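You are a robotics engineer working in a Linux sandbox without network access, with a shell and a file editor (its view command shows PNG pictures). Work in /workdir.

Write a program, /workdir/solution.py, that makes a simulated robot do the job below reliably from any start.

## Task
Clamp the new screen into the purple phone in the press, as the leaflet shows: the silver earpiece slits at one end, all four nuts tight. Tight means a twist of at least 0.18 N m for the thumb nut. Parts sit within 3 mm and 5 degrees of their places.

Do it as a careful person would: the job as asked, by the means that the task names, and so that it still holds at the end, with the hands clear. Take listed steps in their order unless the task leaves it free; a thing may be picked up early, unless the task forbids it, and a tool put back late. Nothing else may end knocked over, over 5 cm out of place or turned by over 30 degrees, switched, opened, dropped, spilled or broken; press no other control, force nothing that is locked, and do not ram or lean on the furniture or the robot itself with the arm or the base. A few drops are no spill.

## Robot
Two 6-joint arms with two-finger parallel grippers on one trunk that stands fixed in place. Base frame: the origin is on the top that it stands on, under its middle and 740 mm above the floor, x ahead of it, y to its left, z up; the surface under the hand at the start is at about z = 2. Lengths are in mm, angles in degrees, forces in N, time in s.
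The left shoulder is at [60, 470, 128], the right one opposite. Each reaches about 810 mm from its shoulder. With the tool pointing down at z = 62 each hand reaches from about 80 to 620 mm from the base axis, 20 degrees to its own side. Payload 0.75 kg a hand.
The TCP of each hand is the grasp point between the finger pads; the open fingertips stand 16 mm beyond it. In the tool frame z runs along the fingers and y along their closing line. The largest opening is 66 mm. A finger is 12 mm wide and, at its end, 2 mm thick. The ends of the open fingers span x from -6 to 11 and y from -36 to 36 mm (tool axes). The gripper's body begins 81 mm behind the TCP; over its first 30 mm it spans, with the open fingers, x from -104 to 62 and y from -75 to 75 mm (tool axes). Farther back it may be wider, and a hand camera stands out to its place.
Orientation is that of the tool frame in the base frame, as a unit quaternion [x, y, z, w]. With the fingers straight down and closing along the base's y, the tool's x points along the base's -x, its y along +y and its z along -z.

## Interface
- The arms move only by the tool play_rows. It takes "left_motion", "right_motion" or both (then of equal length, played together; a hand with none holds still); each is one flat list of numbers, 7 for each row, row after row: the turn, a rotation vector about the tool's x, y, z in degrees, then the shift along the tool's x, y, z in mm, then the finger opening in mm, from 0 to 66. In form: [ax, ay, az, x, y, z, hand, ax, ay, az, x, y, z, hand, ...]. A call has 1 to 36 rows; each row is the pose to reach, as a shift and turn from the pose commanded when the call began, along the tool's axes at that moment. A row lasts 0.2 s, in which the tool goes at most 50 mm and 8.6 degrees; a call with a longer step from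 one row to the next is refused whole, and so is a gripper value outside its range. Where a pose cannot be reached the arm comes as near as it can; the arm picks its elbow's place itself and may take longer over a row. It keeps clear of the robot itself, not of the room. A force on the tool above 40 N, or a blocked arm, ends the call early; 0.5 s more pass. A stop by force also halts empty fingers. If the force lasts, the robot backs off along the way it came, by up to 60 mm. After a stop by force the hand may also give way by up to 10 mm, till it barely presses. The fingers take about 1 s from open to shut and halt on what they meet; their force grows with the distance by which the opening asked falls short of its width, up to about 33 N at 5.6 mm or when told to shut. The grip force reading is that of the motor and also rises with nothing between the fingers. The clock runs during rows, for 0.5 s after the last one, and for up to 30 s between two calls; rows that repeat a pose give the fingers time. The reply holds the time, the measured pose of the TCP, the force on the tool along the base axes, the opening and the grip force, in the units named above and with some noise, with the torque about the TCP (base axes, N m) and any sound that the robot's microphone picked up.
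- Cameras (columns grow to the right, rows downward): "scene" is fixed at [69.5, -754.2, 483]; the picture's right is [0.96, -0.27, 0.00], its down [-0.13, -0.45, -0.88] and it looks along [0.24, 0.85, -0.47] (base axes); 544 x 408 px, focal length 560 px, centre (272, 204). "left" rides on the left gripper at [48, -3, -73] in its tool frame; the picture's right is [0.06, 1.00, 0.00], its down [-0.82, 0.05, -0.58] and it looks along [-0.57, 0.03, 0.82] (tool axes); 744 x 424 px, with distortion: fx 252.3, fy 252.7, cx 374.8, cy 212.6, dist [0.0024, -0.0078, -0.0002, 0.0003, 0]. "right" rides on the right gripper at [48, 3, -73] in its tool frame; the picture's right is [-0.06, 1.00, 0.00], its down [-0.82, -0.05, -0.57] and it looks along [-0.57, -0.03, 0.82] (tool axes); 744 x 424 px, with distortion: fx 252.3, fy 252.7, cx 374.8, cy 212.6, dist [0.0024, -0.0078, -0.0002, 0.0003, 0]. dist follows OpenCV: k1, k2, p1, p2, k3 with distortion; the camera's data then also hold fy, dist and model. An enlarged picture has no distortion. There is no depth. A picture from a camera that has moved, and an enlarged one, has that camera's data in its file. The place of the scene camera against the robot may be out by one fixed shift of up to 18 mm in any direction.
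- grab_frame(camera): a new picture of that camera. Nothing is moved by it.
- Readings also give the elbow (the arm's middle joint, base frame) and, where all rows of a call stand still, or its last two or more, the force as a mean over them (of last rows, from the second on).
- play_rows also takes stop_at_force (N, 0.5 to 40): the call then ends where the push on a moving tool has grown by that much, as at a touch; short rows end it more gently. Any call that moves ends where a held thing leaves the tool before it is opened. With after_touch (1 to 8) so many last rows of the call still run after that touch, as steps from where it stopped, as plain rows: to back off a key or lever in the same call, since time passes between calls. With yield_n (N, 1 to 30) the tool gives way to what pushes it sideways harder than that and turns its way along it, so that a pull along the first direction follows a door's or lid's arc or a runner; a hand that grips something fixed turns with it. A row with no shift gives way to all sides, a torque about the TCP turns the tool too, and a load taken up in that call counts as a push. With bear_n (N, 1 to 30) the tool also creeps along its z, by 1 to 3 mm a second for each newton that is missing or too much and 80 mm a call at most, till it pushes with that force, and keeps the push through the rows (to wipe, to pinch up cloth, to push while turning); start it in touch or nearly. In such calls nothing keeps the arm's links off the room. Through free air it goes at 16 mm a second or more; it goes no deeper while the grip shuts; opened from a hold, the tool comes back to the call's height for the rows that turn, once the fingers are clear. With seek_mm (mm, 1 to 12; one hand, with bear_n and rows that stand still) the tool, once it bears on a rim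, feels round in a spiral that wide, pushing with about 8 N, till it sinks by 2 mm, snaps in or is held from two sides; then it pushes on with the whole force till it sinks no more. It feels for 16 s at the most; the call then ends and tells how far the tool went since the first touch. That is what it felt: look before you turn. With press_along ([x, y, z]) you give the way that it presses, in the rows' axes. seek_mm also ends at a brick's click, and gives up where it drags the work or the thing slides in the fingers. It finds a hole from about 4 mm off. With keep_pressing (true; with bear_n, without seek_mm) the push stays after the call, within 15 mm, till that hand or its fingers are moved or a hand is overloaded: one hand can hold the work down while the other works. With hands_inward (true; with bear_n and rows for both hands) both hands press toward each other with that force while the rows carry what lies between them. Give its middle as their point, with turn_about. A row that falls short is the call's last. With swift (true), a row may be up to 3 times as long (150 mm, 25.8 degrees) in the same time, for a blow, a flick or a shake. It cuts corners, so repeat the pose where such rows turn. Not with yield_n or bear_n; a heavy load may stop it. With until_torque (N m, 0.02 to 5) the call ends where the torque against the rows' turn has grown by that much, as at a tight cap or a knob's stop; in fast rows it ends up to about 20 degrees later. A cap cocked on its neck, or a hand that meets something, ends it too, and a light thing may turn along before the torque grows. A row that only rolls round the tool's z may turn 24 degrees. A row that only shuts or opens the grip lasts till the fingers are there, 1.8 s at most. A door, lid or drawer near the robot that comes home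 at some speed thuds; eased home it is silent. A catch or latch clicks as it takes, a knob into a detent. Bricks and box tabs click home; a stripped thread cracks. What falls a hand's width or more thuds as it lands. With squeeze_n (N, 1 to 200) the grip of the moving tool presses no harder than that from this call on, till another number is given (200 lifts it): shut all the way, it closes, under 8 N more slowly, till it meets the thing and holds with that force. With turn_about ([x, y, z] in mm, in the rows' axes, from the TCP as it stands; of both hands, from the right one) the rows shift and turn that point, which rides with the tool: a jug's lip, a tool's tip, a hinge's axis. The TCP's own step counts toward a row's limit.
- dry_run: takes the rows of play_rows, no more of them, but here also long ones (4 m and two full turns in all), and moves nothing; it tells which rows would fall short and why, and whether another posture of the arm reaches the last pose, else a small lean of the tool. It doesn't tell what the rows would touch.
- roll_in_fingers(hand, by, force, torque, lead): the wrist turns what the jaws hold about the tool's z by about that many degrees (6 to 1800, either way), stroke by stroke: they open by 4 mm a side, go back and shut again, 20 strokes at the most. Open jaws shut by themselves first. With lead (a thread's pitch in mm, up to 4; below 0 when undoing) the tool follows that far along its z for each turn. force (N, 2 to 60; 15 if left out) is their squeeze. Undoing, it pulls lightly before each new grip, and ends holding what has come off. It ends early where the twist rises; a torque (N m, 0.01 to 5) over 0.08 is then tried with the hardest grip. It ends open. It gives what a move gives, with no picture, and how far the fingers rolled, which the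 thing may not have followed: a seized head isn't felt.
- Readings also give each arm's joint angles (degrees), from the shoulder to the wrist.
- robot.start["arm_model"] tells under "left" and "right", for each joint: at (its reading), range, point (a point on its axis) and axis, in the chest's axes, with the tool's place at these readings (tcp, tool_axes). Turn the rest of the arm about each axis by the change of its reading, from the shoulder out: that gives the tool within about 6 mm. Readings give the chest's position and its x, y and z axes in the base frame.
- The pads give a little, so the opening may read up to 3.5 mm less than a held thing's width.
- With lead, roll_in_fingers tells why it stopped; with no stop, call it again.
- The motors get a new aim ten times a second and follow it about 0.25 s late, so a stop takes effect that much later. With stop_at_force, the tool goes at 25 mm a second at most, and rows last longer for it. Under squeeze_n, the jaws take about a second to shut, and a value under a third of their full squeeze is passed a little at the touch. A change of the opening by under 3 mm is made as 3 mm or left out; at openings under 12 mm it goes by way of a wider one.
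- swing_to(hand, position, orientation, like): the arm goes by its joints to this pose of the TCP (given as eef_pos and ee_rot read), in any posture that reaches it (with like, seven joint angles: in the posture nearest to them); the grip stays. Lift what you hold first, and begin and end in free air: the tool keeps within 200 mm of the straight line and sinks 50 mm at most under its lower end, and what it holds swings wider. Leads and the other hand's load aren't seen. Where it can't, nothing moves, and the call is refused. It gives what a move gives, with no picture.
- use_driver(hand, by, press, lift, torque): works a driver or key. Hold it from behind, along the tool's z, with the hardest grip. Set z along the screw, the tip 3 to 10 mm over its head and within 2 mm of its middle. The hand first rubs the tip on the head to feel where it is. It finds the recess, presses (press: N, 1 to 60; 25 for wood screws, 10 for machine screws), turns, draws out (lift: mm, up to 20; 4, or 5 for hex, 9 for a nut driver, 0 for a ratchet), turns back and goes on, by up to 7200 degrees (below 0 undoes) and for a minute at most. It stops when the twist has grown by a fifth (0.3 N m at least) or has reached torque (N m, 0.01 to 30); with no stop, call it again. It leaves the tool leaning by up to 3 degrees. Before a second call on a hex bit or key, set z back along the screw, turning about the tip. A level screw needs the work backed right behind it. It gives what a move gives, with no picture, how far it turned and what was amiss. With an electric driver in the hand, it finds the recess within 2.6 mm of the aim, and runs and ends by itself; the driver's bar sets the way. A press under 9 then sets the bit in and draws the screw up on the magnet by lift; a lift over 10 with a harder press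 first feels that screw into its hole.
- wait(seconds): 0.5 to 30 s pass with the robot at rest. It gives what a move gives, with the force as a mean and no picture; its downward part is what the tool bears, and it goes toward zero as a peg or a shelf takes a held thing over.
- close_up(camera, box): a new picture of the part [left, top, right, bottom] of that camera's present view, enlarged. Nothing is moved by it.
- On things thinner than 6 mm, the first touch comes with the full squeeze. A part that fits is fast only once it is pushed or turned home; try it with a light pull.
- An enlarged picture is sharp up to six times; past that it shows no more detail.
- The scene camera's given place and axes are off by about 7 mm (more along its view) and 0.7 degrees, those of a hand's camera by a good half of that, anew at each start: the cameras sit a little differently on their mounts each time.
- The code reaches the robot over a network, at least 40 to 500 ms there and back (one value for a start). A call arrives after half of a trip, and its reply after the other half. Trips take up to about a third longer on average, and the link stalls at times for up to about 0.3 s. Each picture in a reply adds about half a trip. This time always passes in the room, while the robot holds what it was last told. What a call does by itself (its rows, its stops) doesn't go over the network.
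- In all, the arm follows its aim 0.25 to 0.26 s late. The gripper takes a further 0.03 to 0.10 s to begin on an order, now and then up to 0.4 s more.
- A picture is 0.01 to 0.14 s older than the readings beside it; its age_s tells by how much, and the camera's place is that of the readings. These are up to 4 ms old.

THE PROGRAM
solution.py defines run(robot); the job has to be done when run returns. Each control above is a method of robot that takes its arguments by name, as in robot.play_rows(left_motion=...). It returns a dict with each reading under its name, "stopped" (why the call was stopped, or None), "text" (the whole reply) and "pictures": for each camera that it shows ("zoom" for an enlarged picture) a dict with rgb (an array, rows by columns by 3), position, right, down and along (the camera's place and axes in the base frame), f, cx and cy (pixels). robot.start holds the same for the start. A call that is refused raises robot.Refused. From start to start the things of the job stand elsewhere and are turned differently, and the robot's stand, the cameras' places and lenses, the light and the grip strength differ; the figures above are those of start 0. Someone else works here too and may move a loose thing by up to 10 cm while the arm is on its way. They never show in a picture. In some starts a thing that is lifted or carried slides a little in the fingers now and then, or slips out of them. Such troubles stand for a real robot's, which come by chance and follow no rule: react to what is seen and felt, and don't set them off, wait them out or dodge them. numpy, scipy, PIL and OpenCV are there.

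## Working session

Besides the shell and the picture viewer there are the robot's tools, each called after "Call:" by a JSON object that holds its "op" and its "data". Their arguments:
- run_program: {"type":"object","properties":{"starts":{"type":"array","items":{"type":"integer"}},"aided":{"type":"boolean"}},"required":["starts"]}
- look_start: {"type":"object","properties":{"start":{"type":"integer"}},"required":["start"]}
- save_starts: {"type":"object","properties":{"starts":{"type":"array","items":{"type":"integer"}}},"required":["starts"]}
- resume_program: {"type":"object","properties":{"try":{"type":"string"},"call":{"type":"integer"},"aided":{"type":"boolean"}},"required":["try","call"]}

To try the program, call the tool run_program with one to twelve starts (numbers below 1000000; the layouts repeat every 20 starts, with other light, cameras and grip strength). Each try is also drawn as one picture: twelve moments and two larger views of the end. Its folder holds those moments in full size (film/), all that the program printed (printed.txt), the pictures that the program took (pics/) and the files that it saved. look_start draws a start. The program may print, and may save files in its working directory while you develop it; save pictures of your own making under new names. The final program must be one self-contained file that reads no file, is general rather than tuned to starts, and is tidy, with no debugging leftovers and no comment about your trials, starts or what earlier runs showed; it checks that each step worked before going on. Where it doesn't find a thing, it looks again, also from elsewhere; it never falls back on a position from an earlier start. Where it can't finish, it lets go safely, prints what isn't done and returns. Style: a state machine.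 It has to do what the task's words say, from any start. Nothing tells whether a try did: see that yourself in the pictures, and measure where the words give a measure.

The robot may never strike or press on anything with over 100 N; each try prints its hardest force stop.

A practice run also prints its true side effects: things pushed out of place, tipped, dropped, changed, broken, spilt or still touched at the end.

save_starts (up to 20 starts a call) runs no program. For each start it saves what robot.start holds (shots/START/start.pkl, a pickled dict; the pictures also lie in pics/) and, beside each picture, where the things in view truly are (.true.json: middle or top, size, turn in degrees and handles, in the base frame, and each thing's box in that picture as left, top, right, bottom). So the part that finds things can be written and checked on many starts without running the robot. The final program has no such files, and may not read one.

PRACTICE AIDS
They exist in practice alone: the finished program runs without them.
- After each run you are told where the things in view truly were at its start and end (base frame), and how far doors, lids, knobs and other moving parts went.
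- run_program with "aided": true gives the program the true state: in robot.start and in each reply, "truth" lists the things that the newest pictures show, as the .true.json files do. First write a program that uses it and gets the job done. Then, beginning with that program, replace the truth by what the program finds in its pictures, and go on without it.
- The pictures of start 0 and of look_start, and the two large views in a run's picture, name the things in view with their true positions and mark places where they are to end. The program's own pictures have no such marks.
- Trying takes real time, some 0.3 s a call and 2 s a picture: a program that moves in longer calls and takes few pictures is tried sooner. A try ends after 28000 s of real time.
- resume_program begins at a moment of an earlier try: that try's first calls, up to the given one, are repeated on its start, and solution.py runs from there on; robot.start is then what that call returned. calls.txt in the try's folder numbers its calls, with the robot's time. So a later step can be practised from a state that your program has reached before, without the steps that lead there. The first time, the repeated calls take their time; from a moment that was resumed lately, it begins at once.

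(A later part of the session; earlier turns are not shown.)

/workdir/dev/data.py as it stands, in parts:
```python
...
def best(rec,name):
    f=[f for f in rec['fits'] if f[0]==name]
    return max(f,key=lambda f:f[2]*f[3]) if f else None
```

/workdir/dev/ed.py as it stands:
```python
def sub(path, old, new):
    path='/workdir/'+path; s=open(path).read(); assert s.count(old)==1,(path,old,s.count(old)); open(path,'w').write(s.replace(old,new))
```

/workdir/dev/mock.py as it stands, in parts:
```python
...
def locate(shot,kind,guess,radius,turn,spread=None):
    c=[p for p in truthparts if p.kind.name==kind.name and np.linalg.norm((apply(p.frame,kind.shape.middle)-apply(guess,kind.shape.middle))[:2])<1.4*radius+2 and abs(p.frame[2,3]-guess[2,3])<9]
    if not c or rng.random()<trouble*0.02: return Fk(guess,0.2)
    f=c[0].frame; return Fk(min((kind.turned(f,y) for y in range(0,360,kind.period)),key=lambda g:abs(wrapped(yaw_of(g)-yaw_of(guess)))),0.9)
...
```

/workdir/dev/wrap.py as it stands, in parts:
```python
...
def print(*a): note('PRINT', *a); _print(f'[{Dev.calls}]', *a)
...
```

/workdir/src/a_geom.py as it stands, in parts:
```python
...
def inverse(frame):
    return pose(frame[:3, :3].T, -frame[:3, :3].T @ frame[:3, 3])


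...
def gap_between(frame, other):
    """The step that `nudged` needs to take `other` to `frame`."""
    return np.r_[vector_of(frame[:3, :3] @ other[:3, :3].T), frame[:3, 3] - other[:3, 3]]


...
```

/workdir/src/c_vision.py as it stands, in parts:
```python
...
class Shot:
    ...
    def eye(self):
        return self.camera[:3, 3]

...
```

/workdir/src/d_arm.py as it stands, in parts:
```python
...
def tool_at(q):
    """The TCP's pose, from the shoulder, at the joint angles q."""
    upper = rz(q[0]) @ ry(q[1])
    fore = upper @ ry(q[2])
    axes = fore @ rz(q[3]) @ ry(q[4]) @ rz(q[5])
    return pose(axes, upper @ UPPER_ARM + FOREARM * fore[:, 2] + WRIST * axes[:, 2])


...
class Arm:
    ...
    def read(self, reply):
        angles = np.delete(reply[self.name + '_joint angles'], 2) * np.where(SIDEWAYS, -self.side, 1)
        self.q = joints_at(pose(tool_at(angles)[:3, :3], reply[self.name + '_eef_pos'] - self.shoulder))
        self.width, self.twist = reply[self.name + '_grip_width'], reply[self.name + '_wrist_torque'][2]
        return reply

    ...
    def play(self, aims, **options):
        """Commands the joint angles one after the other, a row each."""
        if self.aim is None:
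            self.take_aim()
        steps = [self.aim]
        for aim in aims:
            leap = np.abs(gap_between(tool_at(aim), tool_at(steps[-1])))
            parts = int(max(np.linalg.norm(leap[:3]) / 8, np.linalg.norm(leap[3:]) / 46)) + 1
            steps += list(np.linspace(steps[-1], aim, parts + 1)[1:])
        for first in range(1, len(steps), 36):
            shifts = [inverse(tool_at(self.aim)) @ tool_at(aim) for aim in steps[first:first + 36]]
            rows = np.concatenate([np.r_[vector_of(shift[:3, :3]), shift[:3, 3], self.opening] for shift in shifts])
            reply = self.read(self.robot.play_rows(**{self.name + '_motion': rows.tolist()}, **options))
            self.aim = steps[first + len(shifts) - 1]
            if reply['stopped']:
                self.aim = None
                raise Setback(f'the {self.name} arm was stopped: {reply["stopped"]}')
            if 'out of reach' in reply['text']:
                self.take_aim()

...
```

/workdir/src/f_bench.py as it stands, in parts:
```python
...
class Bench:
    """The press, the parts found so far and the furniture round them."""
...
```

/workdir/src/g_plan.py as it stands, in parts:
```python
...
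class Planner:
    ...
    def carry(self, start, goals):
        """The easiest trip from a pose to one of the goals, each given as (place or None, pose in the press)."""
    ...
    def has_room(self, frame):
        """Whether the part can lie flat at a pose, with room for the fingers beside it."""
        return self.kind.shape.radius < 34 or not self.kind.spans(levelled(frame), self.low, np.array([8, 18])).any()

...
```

```bash
cd /workdir; python3 build.py; cd dev; sed -n 1,40p t_plan.py; sed -n 1,40p t_drop.py; sed -n 1,25p mock.py; wc -l wrap.py
```

```text
2048 lines
from lib import *
import time
def truth(s):
    th=[]
    for c in ('scene','left','right'):
        for t in json.load(open(f'../shots/{s}/pics/000_{c}.true.json'))['things']:
            if not any(t['name']==u['name'] and t['centre']==u['centre'] for u in th): th.append(t)
    return th
K={'corner stop':STOP,'base pad':BASE_PAD,'glued phone body':PHONE,'new screen':SCREEN,'top pad':TOP_PAD,'pressure plate':PLATE,'nylon spacer':SPACER,'thumb nut':NUT}
class R: pass
def setup(s):
    rob=R(); rob.start=pickle.load(open(f'../shots/{s}/start.pkl','rb')); th=truth(s); d={t['name']:t for t in th}
    C=np.array([round((d['new screen']['centre'][0]-120)/50)*50, round((d['new screen']['centre'][1]+42)/50)*50+30])
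    B=Bench([Arm(rob,'left'),Arm(rob,'right')],flat(*C,18))
    for t in th:
        k=K[t['name']]; F=flat(*t['centre'][:2],t['foot_top_z'][0],t['yaw']+(90 if k is STOP else 0))@flat(*-k.shape.middle[:2]); B.parts.append(Part(k,F))
    return B
if __name__=='__main__':
  for s in map(int,sys.argv[1:]):
    B=setup(s); out=[]; t0=time.time()
    for k in LEAFLET_ORDER:
        out.append('|')
        while B.loose(k):
            c=next_carry(B,k)
            if c is None: out.append('FAIL'+str([p.frame[:2,3].round() for p in B.loose(k)])); B.parts=[p for p in B.parts if p not in B.loose(k)]; break
            lean=round(180-tilt_of(c.grip))
            out.append(f"{c.arm.name[0]}{c.cost:.0f}"+(f"/{lean}" if lean else '')+('' if c.place is not None else f"S({c.goal[0,3]:.0f},{c.goal[1,3]:.0f})"))
            c.part.place=c.place; c.part.frame=c.goal if c.place is not None else B.press@c.goal
    print(s,B.origin[:2],' '.join(out),round(time.time()-t0),flush=True)
from t_plan import *
from scipy.optimize import linprog
def support(B,part):
    pts=[B.obstacles(without=part)]
    g=np.array([(x,y,0) for x in np.linspace(-64,64,33) for y in np.linspace(-99,99,50)]); pts.append(apply(B.press,g))
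    for x,y in BOLTS: pts.append(apply(B.press,[(x,y,BOLT_TOP)]))
    for p in B.parts:
        if p is not part and p.kind in SLABS:
            pts.append(apply(p.frame_in(B.press),[(x,y,p.kind.height) for x in range(-58,59,4) for y in range(-27,28,4)]))
    P=np.concatenate(pts); return P[P[:,2]<75]
def rest(B,part,xy,yaw,P):
    k=part.kind; L,W=k.shape.points[:,0].max(),k.shape.points[:,1].max()
    F=flat(*xy,0,yaw); loc=apply(inverse(F),P); sx=sy=1
    for it in range(4):
        inside=(np.abs(loc[:,0])<L*sx)&(np.abs(loc[:,1])<W*sy)
        Q=np.r_[loc[inside],[(a*L*sx,b*W*sy,2) for a in(-1,1) for b in(-1,1)]]
        r=linprog([0,0,1],A_ub=-np.c_[Q[:,:2],np.ones(len(Q))],b_ub=-Q[:,2],bounds=[(None,None)]*3).x
        sx=0.5*sx+0.5/np.hypot(1,r[0]); sy=0.5*sy+0.5/np.hypot(1,r[1])
    z=unit(np.array([-r[0],-r[1],1])); x=unit(np.array([1,0,r[0]])); return F@pose(np.c_[x,np.cross(z,x),z],(0,0,r[2]))
def cases(s,n0,seed=1):
    rng=np.random.default_rng(100*seed+s); B=setup(s)
    for p in B.parts:
        if p.kind in (BASE_PAD,SCREEN):
            B.risers.append(apply(flat(*p.frame[:2,3],RISER_TOP,yaw_of(p.frame)),[(x,y,0) for x in range(-60,61,6) for y in range(-24,25,6)]))
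    for i,p in enumerate(B.loose(STOP)): p.place,p.frame=i,STOP.places[i]
    for k in SLABS:
        n=n0 if k in (BASE_PAD,SCREEN) else 0
        p=B.loose(k)[0]; src=p.frame; P=support(B,p)
        for i in range(n):
            t=rng.uniform(0.05,1); xy=src[:2,3]*(1-t)+t*B.press[:2,3]+rng.normal(0,7,2)
            yaw=yaw_of(src)+t*wrapped(-90-yaw_of(src),k.period)+rng.normal(0,6)
            p.frame=rest(B,p,xy,yaw,P); yield B,p
        p.place,p.frame=0,k.places[0]
if __name__=='__main__':
    for s in map(int,sys.argv[2:]):
        for B,p in cases(s,int(sys.argv[1])):
            t=time.time(); c=next_carry(B,p.kind); rel=inverse(B.press)@p.frame
            how='NONE' if c is None else 'drag' if c.shift is not None else 'direct' if c.place is not None else 'table'
            print(s,p.kind.name.replace(' ','_'),how,'tilt',round(tilt_of(p.frame)),'roll',round(np.degrees(np.arcsin(p.frame[2,1]))),'at',rel[:3,3].round(),'yaw',round(yaw_of(rel)),'cost',c and round(c.cost),'t',round(time.time()-t),flush=True)
"""logic test with a perfect robot and truth-based vision"""
from t_plan import *
import traceback
seed=int(sys.argv[2]); trouble=float(sys.argv[3]); rng=np.random.default_rng(seed)
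T=setup(int(sys.argv[1])); truthparts=T.parts; P=T.press; truthparts.append(Part(NUT,flat(*Planner(T,T.loose(NUT)[0]).free_spots()[3][0])))
class Fk:
    def __init__(s,frame,q): s.frame,s.quality,s.count,s.information,s.spread=frame,q,100,np.eye(6)*100,np.zeros(6)
    def share(s,g): return 1
class Robot:
    class Refused(Exception): pass
    def __init__(s):
        s.start=pickle.load(open(f'../shots/{sys.argv[1]}/start.pkl','rb')); s.A={n:Arm(s,n) for n in ('left','right')}
        s.cmd={n:flat(*a.shoulder)@tool_at(a.q) for n,a in s.A.items()}; s.w={'left':66,'right':66}; s.held={}; s.calls=0; s.t=0
    def reply(s,stopped=None):
        s.calls+=1; r=dict(stopped=stopped,text='')
        for n,a in s.A.items():
            q=joints_at(flat(*-a.shoulder)@s.cmd[n]); r[n+'_joint angles']=np.insert(q*np.where(SIDEWAYS,-a.side,1),2,0); r[n+'_eef_pos']=s.cmd[n][:3,3]; r[n+'_grip_width']=s.w[n]; r[n+'_wrist_torque']=[0,0,0.1+rng.normal()*0.02+(max(59.2-s.held[n][0].frame[2,3],0)*1.5 if n in s.held else 0)]
        return r
    def swing_to(s,hand,position,orientation): s.cmd[hand]=pose(Rotation.from_quat(orientation).as_matrix(),position); return s.reply()
    def play_rows(s,**k):
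        n='left' if 'left_motion' in k else 'right'; rows=np.reshape(k[n+'_motion'],(-1,7)); assert len(rows)<=36; s.t+=0.7+0.2*len(rows)
        c0=s.cmd[n]; prev=np.eye(4)
        for r in rows:
            step=pose(turn_of(r[:3]),r[3:6]); g=gap_between(step,prev); prev=step
            assert np.linalg.norm(g[3:])<=50 and (np.linalg.norm(g[:3])<=8.6 or np.linalg.norm(g[[0,1,3,4,5]])<1e-3 and abs(g[2])<=24),g
108 wrap.py
```

```bash
cd /workdir/dev; (timeout 550 python3 t_plan.py $(seq 0 9) > ../tmp/p1.txt 2>&1 &  timeout 550 python3 t_plan.py $(seq 10 19) > ../tmp/p2.txt 2>&1; wait); grep -c . ../tmp/p1.txt ../tmp/p2.txt; grep -i -E "fail|error|Trace" ../tmp/p1.txt ../tmp/p2.txt | head; cut -c1-220 ../tmp/p1.txt | head -12
```

```text
../tmp/p1.txt:10
../tmp/p2.txt:10
0 [250.  30.] | l1 l1 l5/4 l11/30 | l5/4 | l3/4 | r6/4 | r2 | r3/4 | r1 r1 l1 l2 | r3/4 l4/10 l6/20 7
1 [200.  30.] | l1 l2 l4 l6/4 | l5/4 | l3/4 | r2 | r2 | r2 | l1 l2 l2 l4/10 | r1 r2 l3/4 9
2 [250.  30.] | l1 l1 l4 l4/4 | l5/4 | l3/4 | r2 | r2 | r3/4 | l1 l2 l2 | r1 r1 l4/10 r6/20 7
3 [250. 130.] | l1 l2 l6 l8/30 | l5/4 | l4/4 | l2 | r10S(-160,-220) l3/4 | l10/20 | l1 l1 l2 l3/4 | l3/10 l4/10 r5/20 13
4 [200.  80.] | r1 l1 l4 l7 | l5/4 | l3/4 | l2 | r10/20 | r5/10 | l1 l1 l2 l4/10 | r1 l3/4 r3/4 8
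5 [250.  30.] | l1 l2 l4 l5/4 | l5/4 | l3/4 | r2 | r2 | r3 | l1 l1 l2 l2 | r1 l1 r2 8
6 [250.  80.] | l1 l2 l8/30 l9/10 | l5/4 | l4/4 | l4/4 | r5/10 | l6/10 | l1 l1 l2 l2 | r2 l2/4 r5/20 8
7 [200. 130.] | l1 l2 l4 l9/30 | l5/4 | l10/4 | l2 | r10/20 | l5/10 | l1 l2 l4/4 r4/10 | l2 l2 l5/10 9
8 [250.  30.] | l1 l1 l5/4 l11/30 | l5/4 | l3/4 | r2 | r2 | r3/4 | l1 l2 l2 l5 | l4/10 r4/10 r4/10 8
9 [250.  30.] | l1 l1 l4 l5/4 | l5/4 | l3/4 | r4 | r2 | r3 | l1 l1 l2 l3/10 | r2 r2/4 l4/10 9
```

```bash
cd /workdir/dev; sed -n 26,100p mock.py | cut -c1-260; cat wrap.py | cut -c1-200 | sed -n 1,108p
```

```text
            s.cmd[n]=c0@step; H=s.cmd[n]@flat(z=TIP_BEYOND)
            if n in s.held:
                p,grip=s.held[n]
                if r[6]>s.w[n]+3 or rng.random()<trouble*0.002:
                    del s.held[n]; f=levelled(p.frame); local=apply(inverse(P),f[:3,3]); near=[g for g in p.kind.places if np.linalg.norm(g[:2,3]-local[:2])<4]
                    if near: f[:2,3]=(P@near[0])[:2,3]+rng.normal(size=2)*(0.2+2*(rng.random()<trouble*0.2)); f[2,3]=min(f[2,3],(P@near[0])[2,3]) if p.kind is NUT else (P@near[0])[2,3]
                    else: f[2,3]=18 if (np.abs(local[:2])<(65,100)).all() else 2
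                    p.frame=f
                    if r[6]<=s.w[n]+3: s.w[n]=0; return s.reply('the held thing left the tool')
                elif 'until_torque' in k or p.kind is NUT and 55<p.frame[2,3]<64 and np.abs(r[[0,1,3,4]]).max()==0:
                    p.frame=raised(p.frame,-g[2]/360)@flat(yaw=-g[2])
                    if p.frame[2,3]<59.1 and 'until_torque' in k: return s.reply('torque')
                    continue
                else: p.frame=H@inverse(grip); continue
            if r[6]==0 and s.w[n]>0:
                c=[p for p in truthparts if np.linalg.norm((apply(p.frame,p.kind.shape.middle)-H[:3,3])[:2])<12 and p.frame[2,3]+p.kind.height>H[2,3] and s.w[n]>p.kind.width]
                if c and rng.random()>trouble*0.05: p=max(c,key=lambda p:p.frame[2,3]); s.held[n]=p,inverse(p.frame)@H; s.w[n]=p.kind.width-1; continue
            s.w[n]=r[6]
            if rng.random()<trouble*0.0005: return s.reply('force')
        return s.reply()
    def grab_frame(s,camera): return dict(pictures={camera:s.start['pictures'][camera]})
    def close_up(s,camera,box): assert box[2]>box[0] and box[3]>box[1] and min(box)>=0; return dict(pictures={'zoom':s.start['pictures'][camera]})
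def locate(shot,kind,guess,radius,turn,spread=None):
    c=[p for p in truthparts if p.kind.name==kind.name and np.linalg.norm((apply(p.frame,kind.shape.middle)-apply(guess,kind.shape.middle))[:2])<1.4*radius+2 and abs(p.frame[2,3]-guess[2,3])<9]
    if not c or rng.random()<trouble*0.02: return Fk(guess,0.2)
    f=c[0].frame; return Fk(min((kind.turned(f,y) for y in range(0,360,kind.period)),key=lambda g:abs(wrapped(yaw_of(g)-yaw_of(guess)))),0.9)
def locate_press(shot,guess): return Fk(P,0.2 if rng.random()<trouble*0.05 else 0.9)
def search_press(shot,guess,r,t,z,accept): return Fk(P,0.9) if accept(Fk(P,0.9)) and rng.random()>trouble*0.1 else None
def screen_seat(shot,phone): return rng.random()>trouble*0.5,rng.normal(size=2)*2
Job.see_bolt=lambda j,h:j.bench.press; Arm.find_fingers=lambda a:True; Bench.balance=lambda *a:None; Shot.shows=lambda s,p,m=4:np.ones(len(p),bool)
Bench.spots=lambda b,shot,sign:[shot.on_level(shot.pixels(apply(p.frame,p.kind.shape.middle)),sign[1])[0] for p in truthparts if p.kind.sign is sign and np.linalg.norm(p.frame[:2,3]-shot.eye[:2])<220]
import lib; Arm.resting_aim=lambda a,q:q; lib.JOINT_FRICTION=JOINT_FRICTION*0; lib.locate,lib.locate_press,lib.search_press,lib.screen_seat=locate,locate_press,search_press,screen_seat
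_lw=Bench.low_way
def lw(b,c,way,ob,e):
    w=_lw(b,c,way,ob,e)
    if len(sys.argv)>4: print(c.part.kind.name,[int((c.arm.hand_at(q)@inverse(c.grip))[2,3]) for q in w],'tilt',round(max(tilt_of(c.arm.hand_at(q)@inverse(c.grip)) for q in w)))
    return w
Bench.low_way=lw
R=Robot(); job=Job(R); job.run(); print('calls',R.calls,'t',round(R.t),'setbacks',job.setbacks)
for k in LEAFLET_ORDER:
    if job.bench.open_places(k): print(k.name,'known',[(p.frame[:3,3].round(),p.place) for p in job.bench.parts if p.kind is k],'true',[p.frame[:3,3].round() for p in truthparts if p.kind is k],job.bench.origin); break

# ======================================================================= DEV WRAPPER
import pickle, io, time, base64, zlib, traceback, sys
np.set_printoptions(precision=2, suppress=True, linewidth=220)
class Dev:
    calls = 0; log = []; lines = []; shots = []; robot = None; t = 0; cps = {}; truth = {}; job = None
def note(*a): Dev.lines.append(f'[{Dev.calls} {Dev.t:.0f}] ' + ' '.join(str(x) for x in a))
_print = print
def print(*a): note('PRINT', *a); _print(f'[{Dev.calls}]', *a)
class Proxy:
    def __init__(s, robot): s._r = robot; s.start = robot.start; s.Refused = robot.Refused
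    def __getattr__(s, name):
        f = getattr(s._r, name)
        def g(**kw):
            try: r = f(**kw)
            except s.Refused as e: note('REFUSED', name, e); raise
            Dev.calls += 1; Dev.t = r.get('t', Dev.t) or Dev.t
            odd = {k: v for k, v in r.items() if not k.startswith(('left_', 'right_', 'chest', 'text', 'pictures', 'truth')) and k not in ('t', 'taken') and v is not None and 'joints allow' not in k a
            if odd: note('ODD', name, odd)
            Dev.log.append((Dev.calls, name, kw, {k: v for k, v in r.items() if k not in ('pictures',)}))
            return r
        return g
def shape_name(shape): return next((k.name for k in LEAFLET_ORDER if k.shape is shape), 'press' if shape is PRESS else 'bolt' if shape is BOLT else 'other')
class Pk(pickle.Pickler):
    def persistent_id(s, o):
        if isinstance(o, Proxy): return 'robot'
        if isinstance(o, Kind): return 'kind:' + o.name
        if isinstance(o, type) and o.__module__ == Job.__module__: return 'class:' + o.__name__
class Up(pickle.Unpickler):
    def persistent_load(s, p):
        return Dev.robot if p == 'robot' else globals()[p[6:]] if p.startswith('class:') else next(k for k in LEAFLET_ORDER if k.name == p[5:])
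def freeze(o):
    b = io.BytesIO(); Pk(b).dump(o); return b.getvalue()
def patch(cls, name, after=None, before=None):
    f = getattr(cls, name)
    def g(self, *a, **k):
        st = before(self, *a, **k) if before else None
        r = f(self, *a, **k)
        if after: after(self, r, st, *a, **k)
        return r
    g.__name__ = name; setattr(cls, name, g)
def _shot(arm, shot, st, *a, **k):
    shot.rec = dict(call=Dev.calls, arm=arm.name, gain=arm.gain.copy(), camera=shot.camera, hand=arm.hand, q=arm.q, mask=cv2.imencode('.png', shot.masked)[1], fits=[]); Dev.shots.append(shot.rec)
def _fit(fit, r, st, shots, shape, guess, spread, *a, **k):
    for s in shots:
        if hasattr(s, 'rec'): s.rec['camera'] = s.camera; s.rec['solids'] = s.solids; s.rec['fits'].append((shape_name(shape), fit.frame, fit.quality, fit.count, guess, spread))
    if shape is PRESS and sys._getframe(2).f_code.co_name == '<genexpr>': note('  press', f'q{fit.quality:.2f} n{fit.count}', gap_between(fit.frame, Dev.job.bench.press), 'sd', fit.spread)
_locate = locate
def locate(shot, kind, guess, *a, **k):
    fit = _locate(shot, kind, guess, *a, **k); note('  locate', kind.name, f'q{fit.quality:.2f} n{fit.count}', fit.frame[:3, 3], 'gap', gap_between(fit.frame, guess), f'tilt {tilt_of(fit.frame):.1f}')
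_lp = locate_press
def locate_press(shot, guess):
    fit = _lp(shot, guess); note('  press', f'q{fit.quality:.2f} n{fit.count}', gap_between(fit.frame, guess), 'sd', fit.spread[3:]); return fit
def _follow(arm, r, q0, path, *a, **k):
    last = Dev.log[-1][3]
    note('  move', arm.name[0], len(path), 'to', arm.hand[:3, 3].round(1), 'dq', (path[-1] - q0).round(1), 'miss', gap_between(arm.hand, arm.hand_at(path[-1])), 'F', last[arm.name + '_force'], 'w', ar
    Dev.log[-1][3]['follow'] = dict(arm=arm.name, q0=q0, path=np.array(path), q=arm.q, bias=arm.bias.copy(), a=a, k=k)
patch(Arm, 'shoot', _shot); patch(Fit, '__init__', _fit); patch(Arm, 'follow', _follow, lambda arm, *a, **k: arm.q.copy())
def _hover(arm, r, c0, hand, *a, **k):
    note('  hover', Dev.calls - c0, 'miss', gap_between(arm.hand, hand), 'trim', arm.trim + arm.bias, 'F', Dev.log[-1][3][arm.name + '_force'])
    Dev.log[-1][3]['hover'] = dict(arm=arm.name, hand=hand, aim=arm.aim, q=arm.q, ways=np.sign(arm.joints_for(hand) - arm.joints_for(raised(hand, 6)) + 0.03 * SIDEWAYS)[[5, 1, 2, 3, 4, 5]])
patch(Arm, 'hover', _hover, lambda arm, *a, **k: Dev.calls)
patch(Arm, 'sink', lambda arm, r, st, hand, *a, **k: note('  sink z', round(hand[2, 3], 1), 'miss', gap_between(arm.hand, hand), 'F', Dev.log[-1][3][arm.name + '_force'], 'w', arm.width))
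patch(Arm, 'wiggle', lambda arm, r, st, *a, **k: note('  wiggle', a, 'moved', gap_between(arm.hand, st), 'F', Dev.log[-1][3][arm.name + '_force']), lambda arm, *a, **k: arm.hand)
patch(Arm, 'roll', lambda arm, r, st, *a, **k: note('  roll', np.round(a), k, 'q5', st[5].round(), arm.q[5].round(1), 'lag', None if arm.aim is None else (arm.aim - arm.q)[5].round(2), 'at', arm.hand[
patch(Arm, 'set_fingers', lambda arm, r, st, *a, **k: note('  fingers', a, k, 'w', arm.width, 'grip', Dev.log[-1][3][arm.name + '_grasp_force']))
_mis = Kind.misplacement
def _misplacement(kind, frame, goal):
    r = _mis(kind, frame, goal)
    if sys._getframe(1).f_code.co_name in ('inspect', 'insert'): note('  MIS', sys._getframe(1).f_code.co_name, kind.name, r, gap_between(frame, goal)[3:])
    return r
Kind.misplacement = _misplacement
_seated = screen_seat
def screen_seat(shot, phone):
    r = _seated(shot, phone); shot.rec['phone'] = phone; note('  SEATED', r); return r
patch(Job, 'see_bolt', lambda job, r, st, held: note('  BOLT', gap_between(r, job.bench.press)[3:5], 'q%.2f n%d' % Dev.shots[-1]['fits'][-1][2:4]))
patch(Job, 'twist_nut', lambda job, r, st: note('  TWIST', round(r, 2), 'friction', np.median(job.idle_twists or [0]), [round(100 * e[3][job.carry.arm.name + '_wrist_torque'][2]) for e in Dev.log if e
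def _reach(job, r, st, place):
    arm = job.carry.arm; note('  NUT', place, 'height', None if r is None else round(r, 2), 'press', job.bench.press[:2, 3], 'strokes', job.strokes, 'round', job.rounds)
patch(Job, 'reach_nut', _reach, lambda job, place: 99)
def _state(name):
    def before(job):
        c = job.carry
        note('STATE', name, *((c.part.kind.name, c.arm.name, 'place', c.place, f'cost {c.cost:.1f}', 'lean', round(180 - tilt_of(c.grip)), 'shift', c.shift, 'at', c.grip[:2, 3]) if name == 'approach' 
        Dev.cps[(Dev.calls, name)] = freeze(job)
        if STOP_AT and STOP_AT(job, name): raise KeyboardInterrupt
    patch(Job, name, None, before)
STOP_AT = None; RESUME = []; EXPERIMENT = None
#SETTINGS
import inspect as _i
for _n in 'prepare measure_arms survey choose approach grasp bring align insert release inspect recover finish seek run_down tighten put_down drag straddle'.split():
    if hasattr(Job, _n): _state(_n)
def run(robot):
    Dev.robot = Proxy(robot); t0 = time.time()
    try:
        if RESUME:
            st = robot.start; here = np.r_[st['left_eef_pos'], st['right_eef_pos'], st['t']] if 'left_eef_pos' in st else None
            Dev.calls, name, blob, _ = min(RESUME, key=lambda e: 0 if here is None else np.abs(here - e[3]).sum()); Dev.job = job = Up(io.BytesIO(zlib.decompress(base64.b64decode(blob)))).load()
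            EXPERIMENT(job) if EXPERIMENT else job.run(getattr(job, name))
        else:
            Dev.job = job = Job(Dev.robot); job.run()
    except KeyboardInterrupt: pass
    except Exception: print(traceback.format_exc())
    finally:
        Dev.cps[(Dev.calls, 'end')] = freeze(Dev.job)
        _print('calls', Dev.calls, 'sim', round(Dev.t), 'real', round(time.time() - t0), 'cpu', round(time.process_time()))
        open('notes.txt', 'w').write('\n'.join(Dev.lines) + '\n')
        pickle.dump(dict(log=Dev.log, shots=Dev.shots, cps=Dev.cps), open('dev.pkl', 'wb'))
```

```bash
cd /workdir/dev; (for a in "0 1 0.0" "3 2 0.05" "7 3 0.1"; do echo "== $a"; timeout 170 python3 mock.py $a 2>&1 | tail -3 | cut -c1-200; done > ../tmp/m1.txt & for a in "11 4 0.05" "14 5 0.1" "5 6 0.15"; do echo "== $a"; timeout 170 python3 mock.py $a 2>&1 | tail -3 | cut -c1-200; done > ../tmp/m2.txt; wait); cat ../tmp/m1.txt ../tmp/m2.txt
```

```text
== 0 1 0.0
    found.append((fit.merit, kind, fit.frame))
                  ^^^^^^^^^
AttributeError: 'Fk' object has no attribute 'merit'
== 3 2 0.05
    found.append((fit.merit, kind, fit.frame))
                  ^^^^^^^^^
AttributeError: 'Fk' object has no attribute 'merit'
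== 7 3 0.1
    found.append((fit.merit, kind, fit.frame))
                  ^^^^^^^^^
AttributeError: 'Fk' object has no attribute 'merit'
== 11 4 0.05
    found.append((fit.merit, kind, fit.frame))
                  ^^^^^^^^^
AttributeError: 'Fk' object has no attribute 'merit'
== 14 5 0.1
    found.append((fit.merit, kind, fit.frame))
                  ^^^^^^^^^
AttributeError: 'Fk' object has no attribute 'merit'
== 5 6 0.15
    found.append((fit.merit, kind, fit.frame))
                  ^^^^^^^^^
AttributeError: 'Fk' object has no attribute 'merit'
```

```bash
cd /workdir/dev; python3 - <<'E'
s=open('mock.py').read()
s=s.replace("s.frame,s.quality,s.count,s.information,s.spread=frame,q,100,np.eye(6)*100,np.zeros(6)","s.frame,s.quality,s.count,s.information,s.spread,s.merit=frame,q,100,np.eye(6)*100,np.zeros(6),100*q")
s=s.replace("_lw=Bench.low_way","lib.locate_leaning=lambda shots,kind,guess:locate(shots[0],kind,guess,10,180)\n_lw=Bench.low_way")
open('mock.py','w').write(s)
E
(for a in "0 1 0.0" "3 2 0.5" "7 3 1"; do echo "== $a"; timeout 170 python3 mock.py $a 2>&1 | tail -3 | cut -c1-200; done > ../tmp/m1.txt & for a in "11 4 0.5" "14 5 1" "5 6 1.5"; do echo "== $a"; timeout 170 python3 mock.py $a 2>&1 | tail -3 | cut -c1-200; done > ../tmp/m2.txt; wait); cat ../tmp/m1.txt ../tmp/m2.txt
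```

```text
== 0 1 0.0
Done: the screen is clamped and all four nuts are tight.
calls 508 t 1043 setbacks 0
== 3 2 0.5
    self.bench.mishaps += [touch] * part.fallen
                          ~~~~~~~~^~~~~~~~~~~~~
TypeError: can't multiply sequence by non-int of type 'numpy.bool'
== 7 3 1
Setback in tighten: the fingers have no hold on the thumb nut
Done: the screen is clamped and all four nuts are tight.
calls 591 t 1199 setbacks 12
== 11 4 0.5
    assert np.linalg.norm(g[3:])<=50 and (np.linalg.norm(g[:3])<=8.6 or np.linalg.norm(g[[0,1,3,4,5]])<1e-3 and abs(g[2])<=24),g
           ^^^^^^^^^^^^^^^^^^^^^^^^^^^^^^^^^^^^^^^^^^^^^^^^^^^^^^^^^^^^^^^^^^^^^^^^^^^^^^^^^^^^^^^^^^^^^^^^^^^^^^^^^^^^^^^^^^^
AssertionError: [ -0.02  -0.04 -44.1   -0.4    0.15   2.04]
== 14 5 1
    first = self.carry(self.part.stance, [(None, inverse(self.bench.press) @ frame)] * self.has_room(frame))
                                         ~~~~~~~~~~~~~~~~~~~~~~~~~~~~~~~~~~~~~~~~~~~~^~~~~~~~~~~~~~~~~~~~~~
TypeError: can't multiply sequence by non-int of type 'numpy.bool'
== 5 6 1.5
    self.bench.mishaps += [touch] * part.fallen
                          ~~~~~~~~^~~~~~~~~~~~~
TypeError: can't multiply sequence by non-int of type 'numpy.bool'
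```

```bash
cd /workdir; grep -n -E "\] \* |\) \* \(|\* self\.|\* part\.|\* \(" src/*.py | grep -E "\] \*|falls \*" | cut -c1-190; cd dev; timeout 170 python3 mock.py 11 4 0.5 2>&1 | tail -32 | cut -c1-170
```

```text
src/a_geom.py:77:    return flat(*(distance * unit(UP - hand[2, 1] * hand[:3, 1]))) @ hand
src/b_shapes.py:40:        self.points = np.r_[self.points, start + shares[:, None] * (end - start)]
src/b_shapes.py:41:        self.tangents = np.r_[self.tangents, [unit(end - start)] * count]
src/b_shapes.py:42:        self.faces = np.r_[self.faces, [faces] * count]
src/b_shapes.py:43:        self.line = np.r_[self.line, [line] * count]
src/b_shapes.py:44:        self.rim_only = np.r_[self.rim_only, [rim_only] * count]
src/b_shapes.py:45:        self.group = np.r_[self.group, [group] * count]
src/b_shapes.py:68:        offsets = (normals[:, :2] * outline).sum(1)
src/b_shapes.py:81:        seen = np.where(self.rim_only, facing[:, 0] * facing[:, 1] < 0, facing.max(1) > 0.08)
src/c_vision.py:105:        across = self.pixels[:, None] + self.normals[:, None] * steps[:, None]
src/c_vision.py:129:        slope = np.c_[normals, -(normals * ideal).sum(1)] * shot.f / depth @ shot.camera[:3, :3].T
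src/c_vision.py:144:                self.information = slopes.T @ (weight[:, None] * slopes)
src/c_vision.py:186:        doubled = np.c_[along[:, 1] ** 2 - along[:, 0] ** 2, -2 * along[:, 0] * along[:, 1]].astype(np.float32)
src/d_arm.py:87:        return base @ tool_at(q + errors[:6] + np.r_[0, errors[6:10], 0] * weight_torques(q)) @ tips
src/d_arm.py:92:        return q - np.r_[0, self.errors[6:10], 0] * weight_torques(q)
src/d_arm.py:174:        path = [top - 0.3 * ways * SIDEWAYS] * 2 + [top, (top + q) / 2, q]
src/d_arm.py:184:        amends = 0.6 * (miss[3:] @ outward * outward + miss[5] * UP)
src/d_arm.py:185:        easing = np.radians(ways[0] * JOINT_FRICTION[0]) * np.cross(UP, spot)
src/d_arm.py:237:            self.read(self.robot.play_rows(**{self.name + '_motion': [0] * 6 + [self.opening]}, **options))
src/d_arm.py:273:        guesses = [pose(rx(180), shot.camera[:3, 2] * depth) for depth in np.arange(-24, 25, 1.5)]
src/d_arm.py:305:        normal = slopes.T @ (trust[:, None] * slopes) + np.diag(prior)
src/e_parts.py:26:        shape.edge((*a, 48.6), (*b, 48.6), [unit(np.r_[-(a + b), -1])] * 2, 1)
src/f_bench.py:51:        self.press, self.origin = press, press[:3, 3] * (1, 1, 0)
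src/f_bench.py:181:        covers = [LEAFLET + self.origin] + [apply(self.press, PRESS.points[PRESS.group != 'bolt'])] * (test is dark)
src/f_bench.py:229:            for rotation in (np.eye(3), *kind.falls * self.disturbed):
src/g_plan.py:113:            first = self.carry(self.part.stance, [(None, inverse(self.bench.press) @ frame)] * self.has_room(frame))
src/g_plan.py:144:                shift = rz(bearing)[:2, 0] * distance
src/g_plan.py:204:                    goal = self.kind.resting(rotation, spot + self.kind.width / 4 * rotation[:, 2] * (1, 1, 0))
src/g_plan.py:221:        detours += [(Planner.by_rolling, 12)] * (kind in SLABS)
src/h_job.py:102:        doubt = np.linalg.inv(fit.information + 1e-6 * np.eye(6)) + np.diag([0.04] * 3 + [0.2] * 3) ** 2
src/h_job.py:203:        self.bench.mishaps += [touch] * part.fallen
src/h_job.py:292:        return flat(*(fit.frame - bolt)[:2, 3] * (fit.quality > 0.55 and fit.count > 20)) @ self.bench.press
src/h_job.py:312:        for height in [kind.entry - 3.5] * (kind.entry > 5) + [home]:
src/h_job.py:385:            self.idle_twists += [arm.twist] * (not snug)
The top pad does not sit well.
The spacer does not sit well.
Setback in grasp: the fingers did not close on the thumb nut
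The thumb nut does not sit well.
Setback in run_down: the open fingers met something while winding back
Traceback (most recent call last):
  File "/workdir/dev/mock.py", line 65, in <module>
    R=Robot(); job=Job(R); job.run(); print('calls',R.calls,'t',round(R.t),'setbacks',job.setbacks)
                           ~~~~~~~^^
  File "/workdir/src/h_job.py", line 35, in run
    state = state()
  File "/workdir/src/h_job.py", line 377, in run_down
    height = self.reach_nut(place)
  File "/workdir/src/h_job.py", line 432, in reach_nut
    arm.hover(self.turning_pose(fit.frame), 1.0, tries=3)
    ~~~~~~~~~^^^^^^^^^^^^^^^^^^^^^^^^^^^^^^^^^^^^^^^^^^^^
  File "/workdir/src/d_arm.py", line 177, in hover
    self.play([self.resting_aim(step) + self.trim + way * JOINT_FRICTION
    ~~~~~~~~~^^^^^^^^^^^^^^^^^^^^^^^^^^^^^^^^^^^^^^^^^^^^^^^^^^^^^^^^^^^
  File "/workdir/src/d_arm.py", line 136, in play
    reply = self.read(self.robot.play_rows(**{self.name + '_motion': rows.tolist()}, **options))
                      ~~~~~~~~~~~~~~~~~~~~^^^^^^^^^^^^^^^^^^^^^^^^^^^^^^^^^^^^^^^^^^^^^^^^^^^^^
  File "/workdir/dev/mock.py", line 25, in play_rows
    assert np.linalg.norm(g[3:])<=50 and (np.linalg.norm(g[:3])<=8.6 or np.linalg.norm(g[[0,1,3,4,5]])<1e-3 and abs(g[2])<=24),g
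           ^^^^^^^^^^^^^^^^^^^^^^^^^^^^^^^^^^^^^^^^^^^^^^^^^^^^^^^^^^^^^^^^^^^^^^^^^^^^^^^^^^^^^^^^^^^^^^^^^^^^^^^^^^^^^^^^^^^
AssertionError: [ -0.02  -0.04 -44.1   -0.4    0.15   2.04]
```

```bash
cd /workdir/dev; python3 - <<'E'
from ed import sub
sub('src/g_plan.py',"""            first = self.carry(self.part.stance, [(None, inverse(self.bench.press) @ frame)] * self.has_room(frame))
            if first.cost + extra < best.cost:""","""            if not self.has_room(frame):
                continue
            first = self.carry(self.part.stance, [(None, inverse(self.bench.press) @ frame)])
            if first.cost + extra < best.cost:""")
sub('src/h_job.py',"""        self.bench.mishaps += [touch] * part.fallen
""","""        if part.fallen:
            self.bench.mishaps.append(touch)
""")
sub('src/d_arm.py',"""            leap = np.abs(gap_between(tool_at(aim), tool_at(steps[-1])))
            parts = int(max(np.linalg.norm(leap[:3]) / 8, np.linalg.norm(leap[3:]) / 46)) + 1
""","""            leap, winding = gap_between(tool_at(aim), tool_at(steps[-1])), abs(aim[5] - steps[-1][5])
            parts = int(max(np.linalg.norm(leap[:3]) / 8, np.linalg.norm(leap[3:]) / 46, winding / 8)) + 1
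""")
E
cat > mm.sh <<'E'
#!/bin/bash
# mm.sh FROM TO : many mock runs
for i in $(seq $1 $2); do L=$((i % 20)); T=$(python3 -c "print([0.5,1,1.5,2.5][$i//3%4])"); echo "$L $i $T: $(timeout 400 python3 mock.py $L $i $T 2>&1 | grep -v -E '^(Setback|The |Looking)' | tail -4 | cut -c1-170 | tr '\n' '~')"; done
E
chmod +x mm.sh; (timeout 560 ./mm.sh 0 19 > ../tmp/m1.txt & timeout 560 ./mm.sh 20 39 > ../tmp/m2.txt; wait); cat ../tmp/m1.txt ../tmp/m2.txt | sed 's/Done: the screen is clamped and all four nuts are tight./OK/' | cut -c1-420
```

```text
0 0 0.5: Not done: 1 x corner stop to place, 1 x base pad to place, 1 x phone to place, 1 x screen to place, 1 x top pad to place, 1 x pressure plate to place, 4 x spacer to place~calls 88 t 230 setbacks 3~corner stop known [(array([38., 70.,  0.]), 0), (array([-38.,  71.,   0.]), 1), (array([-37., -70.,   0.]), 2), (array([366.,  16.,   2.]), None)] true [array([288., 100.~
1 1 0.5: Not done: 1 x thumb nut to place, 4 x thumb nut to tighten.~calls 288 t 625 setbacks 4~thumb nut known [(array([-46.,  32.,  47.]), 1), (array([-46., -32.,  47.]), 2), (array([ 46., -32.,  47.]), 3), (array([80., 30.,  0.]), None)] true [array([154.,  62., ~
2 2 0.5: Not done: 2 x spacer to place, 4 x thumb nut to place, 4 x thumb nut to tighten.~calls 384 t 1182 setbacks 8~spacer known [(array([46., 32., 32.]), 0), (array([260., 134.,   2.]), None), (array([-46.,  32.,  32.]), 1)] true [array([260., 134.,   2.]), array([204.,  62.,  50.]), ~
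3 3 1: Not done: 1 x thumb nut to place, 4 x thumb nut to tighten.~calls 338 t 767 setbacks 13~thumb nut known [(array([ 46., -32.,  47.]), 3), (array([-46.,  32.,  47.]), 1), (array([46., 32., 47.]), 0), (array([375.,  42.,   2.]), None)] true [array([296.,  98., ~
4 4 1: Not done: 1 x spacer to place, 4 x thumb nut to place, 4 x thumb nut to tighten.~calls 246 t 560 setbacks 8~spacer known [(array([46., 32., 32.]), 0), (array([-46.,  32.,  32.]), 1), (array([ 46., -32.,  32.]), 3), (array([262.,  96.,  18.]), None)] true [array([246., 112.,  50~
5 5 1: Not done: 1 x thumb nut to place, 4 x thumb nut to tighten.~calls 439 t 982 setbacks 9~thumb nut known [(array([-46.,  32.,  43.]), 1), (array([ 46., -32.,  42.]), 3), (array([-44., -32.,  42.]), 2), (array([301.,  67.,  18.]), None)] true [array([204.,  62~
0 20 1.5: Not done: 1 x thumb nut to place, 4 x thumb nut to tighten.~calls 390 t 859 setbacks 16~thumb nut known [(array([46., 32., 47.]), 0), (array([-46., -32.,  47.]), 2), (array([300.,  -1.,  18.]), None), (array([-46.,  32.,  47.]), 1)] true [array([204.,  62., ~
1 21 2.5: Not done: 4 x corner stop to place, 1 x base pad to place, 1 x phone to place, 1 x screen to place, 1 x top pad to place, 1 x pressure plate to place, 4 x spacer to place~calls 31 t 103 setbacks 3~corner stop known [] true [array([402., 161.,   2.]), array([107., 222.,   2.]), array([226., 236.,   2.]), array([179., 279.,   2.])] [200.  30.   0.]~
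2 22 2.5: Not done: 1 x spacer to place, 4 x thumb nut to place, 4 x thumb nut to tighten.~calls 617 t 1657 setbacks 30~spacer known [(array([-46., -32.,  32.]), 2), (array([46., 32., 32.]), 0), (array([-46.,  32.,  32.]), 1)] true [array([204.,  62.,  50.]), array([204.,  -2.,  50.]), arr~
3 23 2.5: Not done: 1 x screen to place, 1 x top pad to place, 1 x pressure plate to place, 4 x spacer to place, 4 x thumb nut to place, 4 x thumb nut to tighten.~calls 553 t 1025 setbacks 40~screen known [(array([252., 125.,  28.]), None)] true [array([252., 125.,  28.])] [250. 130.   0.]~
4 24 0.5: Not done: 1 x thumb nut to place, 4 x thumb nut to tighten.~calls 355 t 813 setbacks 4~thumb nut known [(array([46., 32., 42.]), 0), (array([-46., -32.,  43.]), 2), (array([-46.,  31.,  43.]), 1), (array([251.,  46.,  18.]), None)] true [array([246., 112., ~
5 25 0.5: OK~calls 541 t 1109 setbacks 3~
```

```bash
cd /workdir/dev; pgrep -af mock.py; git -C /workdir status 2>/dev/null | head -1; grep -n "winding" ../src/d_arm.py | head -3; grep -n "has_room" ../src/g_plan.py; cat lib.py | head -20; timeout 200 python3 mock.py 0 0 0.5 2>&1 | tail -12 | cut -c1-700
```

```text
130:            leap, winding = gap_between(tool_at(aim), tool_at(steps[-1])), abs(aim[5] - steps[-1][5])
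131:            parts = int(max(np.linalg.norm(leap[:3]) / 8, np.linalg.norm(leap[3:]) / 46, winding / 8)) + 1
102:    def has_room(self, frame):
113:            if not self.has_room(frame):
192:                    for heading in range(0, 360, 45) if self.has_room(flat(*spot, heading))]
import sys, glob, pickle, json, os
for f in sorted(glob.glob('/workdir/src/[a-z]_*.py')): exec(compile(open(f).read(), f, 'exec'))
from util import load, pic, sheet, show
np.set_printoptions(precision=2, suppress=True, linewidth=200)
def cam_read(p): return pose(Rotation.from_matrix(np.c_[p['right'], p['down'], p['along']]).as_matrix(), p['position'])
def drawn(shot, items, scale=1):
    im = np.clip(shot.image, 0, 255).astype(np.uint8).copy()
    im[shot.masked > 0] = (im[shot.masked > 0] * 0.7 + np.array([0, 0, 60])).astype(np.uint8)
    if scale != 1: im = cv2.resize(im, None, fx=scale, fy=scale, interpolation=cv2.INTER_CUBIC)
    for shape, frame in items:
        t = Trace(shot, shape, frame).search(2)
        for u, ok, d in zip(t.pixels, t.found, t.offset):
            u = (u + 0.5) * scale - 0.5
            cv2.circle(im, tuple(int(a) for a in np.round(u * 16)), 20, (0, 255, 0) if ok and abs(d) < 1 else (255, 0, 255) if ok else (0, 120, 255), -1, cv2.LINE_AA, 4)
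    return im
from scipy.optimize import least_squares
def bundle(groups, build, par, free, reaches=(8, 4, 2, 2), spread=(1e3,) * 6, verbose=True):
    """groups: list of [frame, shots, extra]; build(par, extra) -> Shape with a constant number of points"""
    par = dict(par); prior = np.diag(1 / np.array(spread, float) ** 2); g0 = [g[0].copy() for g in groups]
    for reach in reaches:
Setback in bring: the left arm was stopped: the held thing left the tool
Looking for the corner stop again.
Setback in approach: the left arm was stopped: force
Not done: 1 x corner stop to place, 1 x base pad to place, 1 x phone to place, 1 x screen to place, 1 x top pad to place, 1 x pressure plate to place, 4 x spacer to place, 4 x thumb nut to place, 4 x thumb nut to tighten.
calls 88 t 230 setbacks 3
corner stop known [(array([38., 70.,  0.]), 0), (array([-38.,  71.,   0.]), 1), (array([-37., -70.,   0.]), 2), (array([366.,  16.,   2.]), None)] true [array([288., 100.,  18.]), array([366.,  16.,   2.]), array([213., -40.,  18.]), array([212., 101.,  18.])] [250.  30.   0.]
```

```bash
cd /workdir; diff src_bak_044/g_plan.py src/g_plan.py | cut -c1-200 | head -150
```

```text
5c5,8
< FINGER_ROOM, MOST_LEAN = 12.0, 38.0
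---
> FINGER_ROOM, PINCH_GAP, PINCH_DEPTH = 12.0, 28.0, 16.0
> 
> # How far the hand may lean, and the ways in which it may be held to set a fallen part down.
> MOST_LEAN = 38.0
6a10,11
> LEANING_HANDS = [hand_down(5 * UP, 0, lean) for lean in LEANS]
> ROLLED_HANDS = [hand_down(35 * UP, 0) @ pose(rx(roll), (0, 0, 0)) for roll in (MOST_LEAN, -MOST_LEAN)]
19a25,46
>     @property
>     def pinches(self):
>         """Whether the fingers take a slab by its faces rather than by its edges."""
>         return self.part.kind in SLABS and self.shift is None and abs(self.grip[2, 1]) > 0.9
> 
>     @property
>     def width(self):
>         return self.part.kind.height if self.pinches else self.part.kind.width
> 
>     @property
>     def gap(self):
>         """The fingers' opening on their way to the part and back."""
>         return PINCH_GAP if self.pinches else min(self.width + FINGER_ROOM, WIDEST)
> 
>     def fills(self, opening):
>         """Whether shut fingers with this opening can have the part between them."""
>         return max(self.width - 5.5, 0.4) < opening < self.width + 2.2
> 
>     def lost(self, opening):
>         """Whether shut fingers with this opening surely hold the part no longer."""
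>         return opening < max(self.width - 12, 0.4)
> 
30a58
>         self.low = self.obstacles[self.obstacles[:, 2] < 80]
63,66c91,92
<         """Level spots with room round them, those nearest to both arms first."""
<         size, origin = self.kind.shape.radius, self.bench.origin
<         low = self.obstacles[self.obstacles[:, 2] < 80, :2]
<         spots = []
---
>         """Spots that may take the part, each with a cost if it is tight or on the mat's edge; the best come first."""
>         size, origin, spots = self.kind.shape.radius, self.bench.origin, []
71,74c97,104
<             room = np.linalg.norm(low - origin[:2] - spot, axis=1).min()
<             if abs(inside) > size + 3 and room > size + 14 and not on_press and not on_part and origin[0] + spot[0] > 70:
<                 spots.append(origin + (*spot, 2.0 * (inside > 0)))
<         return sorted(spots, key=lambda spot: max(np.linalg.norm(spot - arm.shoulder) for arm in self.bench.arms))
---
>             room = np.linalg.norm(self.low[:, :2] - origin[:2] - spot, axis=1).min()
>             if room > min(size + 14, 48) and not on_press and not on_part and origin[0] + spot[0] > 70:
>                 spots.append((origin + (*spot, 2.0 * (inside > 0)), 3 * (room < size + 14) + 5 * (abs(inside) < size + 3)))
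>         return sorted(spots, key=lambda entry: (entry[1], max(np.linalg.norm(entry[0] - arm.shoulder) for arm in self.bench.arms)))
> 
>     def has_room(self, frame):
>         """Whether the part can lie flat at a pose, with room for the fingers beside it."""
>         return self.kind.shape.radius < 34 or not self.kind.spans(levelled(frame), self.low, np.array([8, 18])).any()
81c111
<         for spot, yaw in itertools.product(self.free_spots(), range(0, self.kind.period, 30)):
---
>         for (spot, extra), yaw in itertools.product(self.free_spots(), range(0, self.kind.period, 30)):
82a113,114
>             if not self.has_room(frame):
>                 continue
84,85c116,117
<             if first.cost < best.cost:
<                 first.cost += self.carry(frame, self.places()).cost
---
>             if first.cost + extra < best.cost:
>                 first.cost += extra + self.carry(frame, self.places()).cost
141a174,187
>     def grips_of_steep(self):
>         """Pinches on the faces of a steep slab, at its upper edge. The hand stands a little steeper than the slab."""
>         start = self.part.frame
>         slope = rz(np.degrees(np.arctan2(start[1, 2], start[0, 2]))) @ ry(np.clip(tilt_of(start) - 82, -MOST_LEAN, 0))
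>         upper = np.sign(start[2, 1]) * (self.kind.width / 2 - PINCH_DEPTH)
>         spots = apply(start, [(x, upper, self.kind.height / 2) for x in range(-50, 51, 5)])
>         return [inverse(start) @ pose(slope, spot) @ hand_down(0 * UP, yaw) @ flat(x=-3) for spot in spots for yaw in (90, -90)]
> 
>     def grips_of_fallen(self):
>         if self.kind not in SLABS:
>             return self.grips_of_round()
>         roll = np.degrees(np.arcsin(abs(self.part.frame[2, 1])))
>         return (self.grips_of_leaning() if roll < 44 else []) + (self.grips_of_steep() if roll > 34 else [])
> 
144,153c190,201
<         best, start, spots = Carry(np.inf), self.part.frame, self.free_spots()[::5]
<         grips = self.grips_of_leaning() if self.kind in SLABS else self.grips_of_round()
<         for arm, grip in itertools.product(self.bench.arms, grips):
<             taking = start @ grip
<             taking = self.strain(arm, taking, 30) - taking[2, 0] + 20 * abs(taking[2, 1]) + 0.05 * abs(grip[0, 3])
<             lean = min(LEANS, key=lambda lean: tilt_of(hand_down(UP, 0, lean) @ inverse(grip)))
<             for spot, heading in itertools.product(spots, range(0, 360, 45)):
<                 hand = hand_down(spot + 5 * UP, heading, lean)
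<                 end = hand @ inverse(grip)
<                 if taking + 0.2 * tilt_of(end) >= best.cost:
---
>         best, start = Carry(np.inf), self.part.frame
>         landings = [(spot, heading, extra + np.linalg.norm(spot - start[:3, 3]) / 100) for spot, extra in self.free_spots()
>                     for heading in range(0, 360, 45) if self.has_room(flat(*spot, heading))]
>         landings = sorted(landings[::1 + 2 * (len(landings) // 600)], key=lambda landing: landing[2])
>         for arm, grip in itertools.product(self.bench.arms, self.grips_of_fallen()):
>             trip, hand = Carry(0, arm, self.part, grip), start @ grip
>             attitude = min(ROLLED_HANDS if trip.pinches else LEANING_HANDS, key=lambda end: tilt_of(end @ inverse(grip)))
>             end = attitude @ inverse(grip)
>             taking = self.strain(arm, hand, 30, trip.gap) - hand[2, 0] + 0.05 * abs(grip[0, 3]) + 0.2 * tilt_of(end)
>             taking += self.strain(arm, hand, 30, 0) if trip.pinches else 20 * abs(hand[2, 1])
>             for spot, heading, extra in landings:
>                 if taking + extra >= best.cost:
155c203
<                 cost = taking + 0.2 * tilt_of(end) + self.strain(arm, hand, 30) + np.linalg.norm(spot - start[:3, 3]) / 100
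---
>                 cost = taking + extra + self.strain(arm, flat(*spot, heading) @ attitude, 30)
157c205,208
<                     best = Carry(cost, arm, self.part, grip, inverse(self.bench.press) @ self.kind.resting(end[:3, :3], spot))
---
>                     rotation = rz(heading) @ end[:3, :3]
>                     goal = self.kind.resting(rotation, spot + self.kind.width / 4 * rotation[:, 2] * (1, 1, 0))
>                     if np.isfinite(self.strain(arm, goal @ grip, 30)):
>                         best = Carry(cost, arm, self.part, grip, inverse(self.bench.press) @ goal)
166c217
<     detours = [(Planner.by_dragging, 20), (Planner.by_toppling, 28)]
---
>     detours = [(Planner.by_dragging, 24), (Planner.by_toppling, 30)]
```

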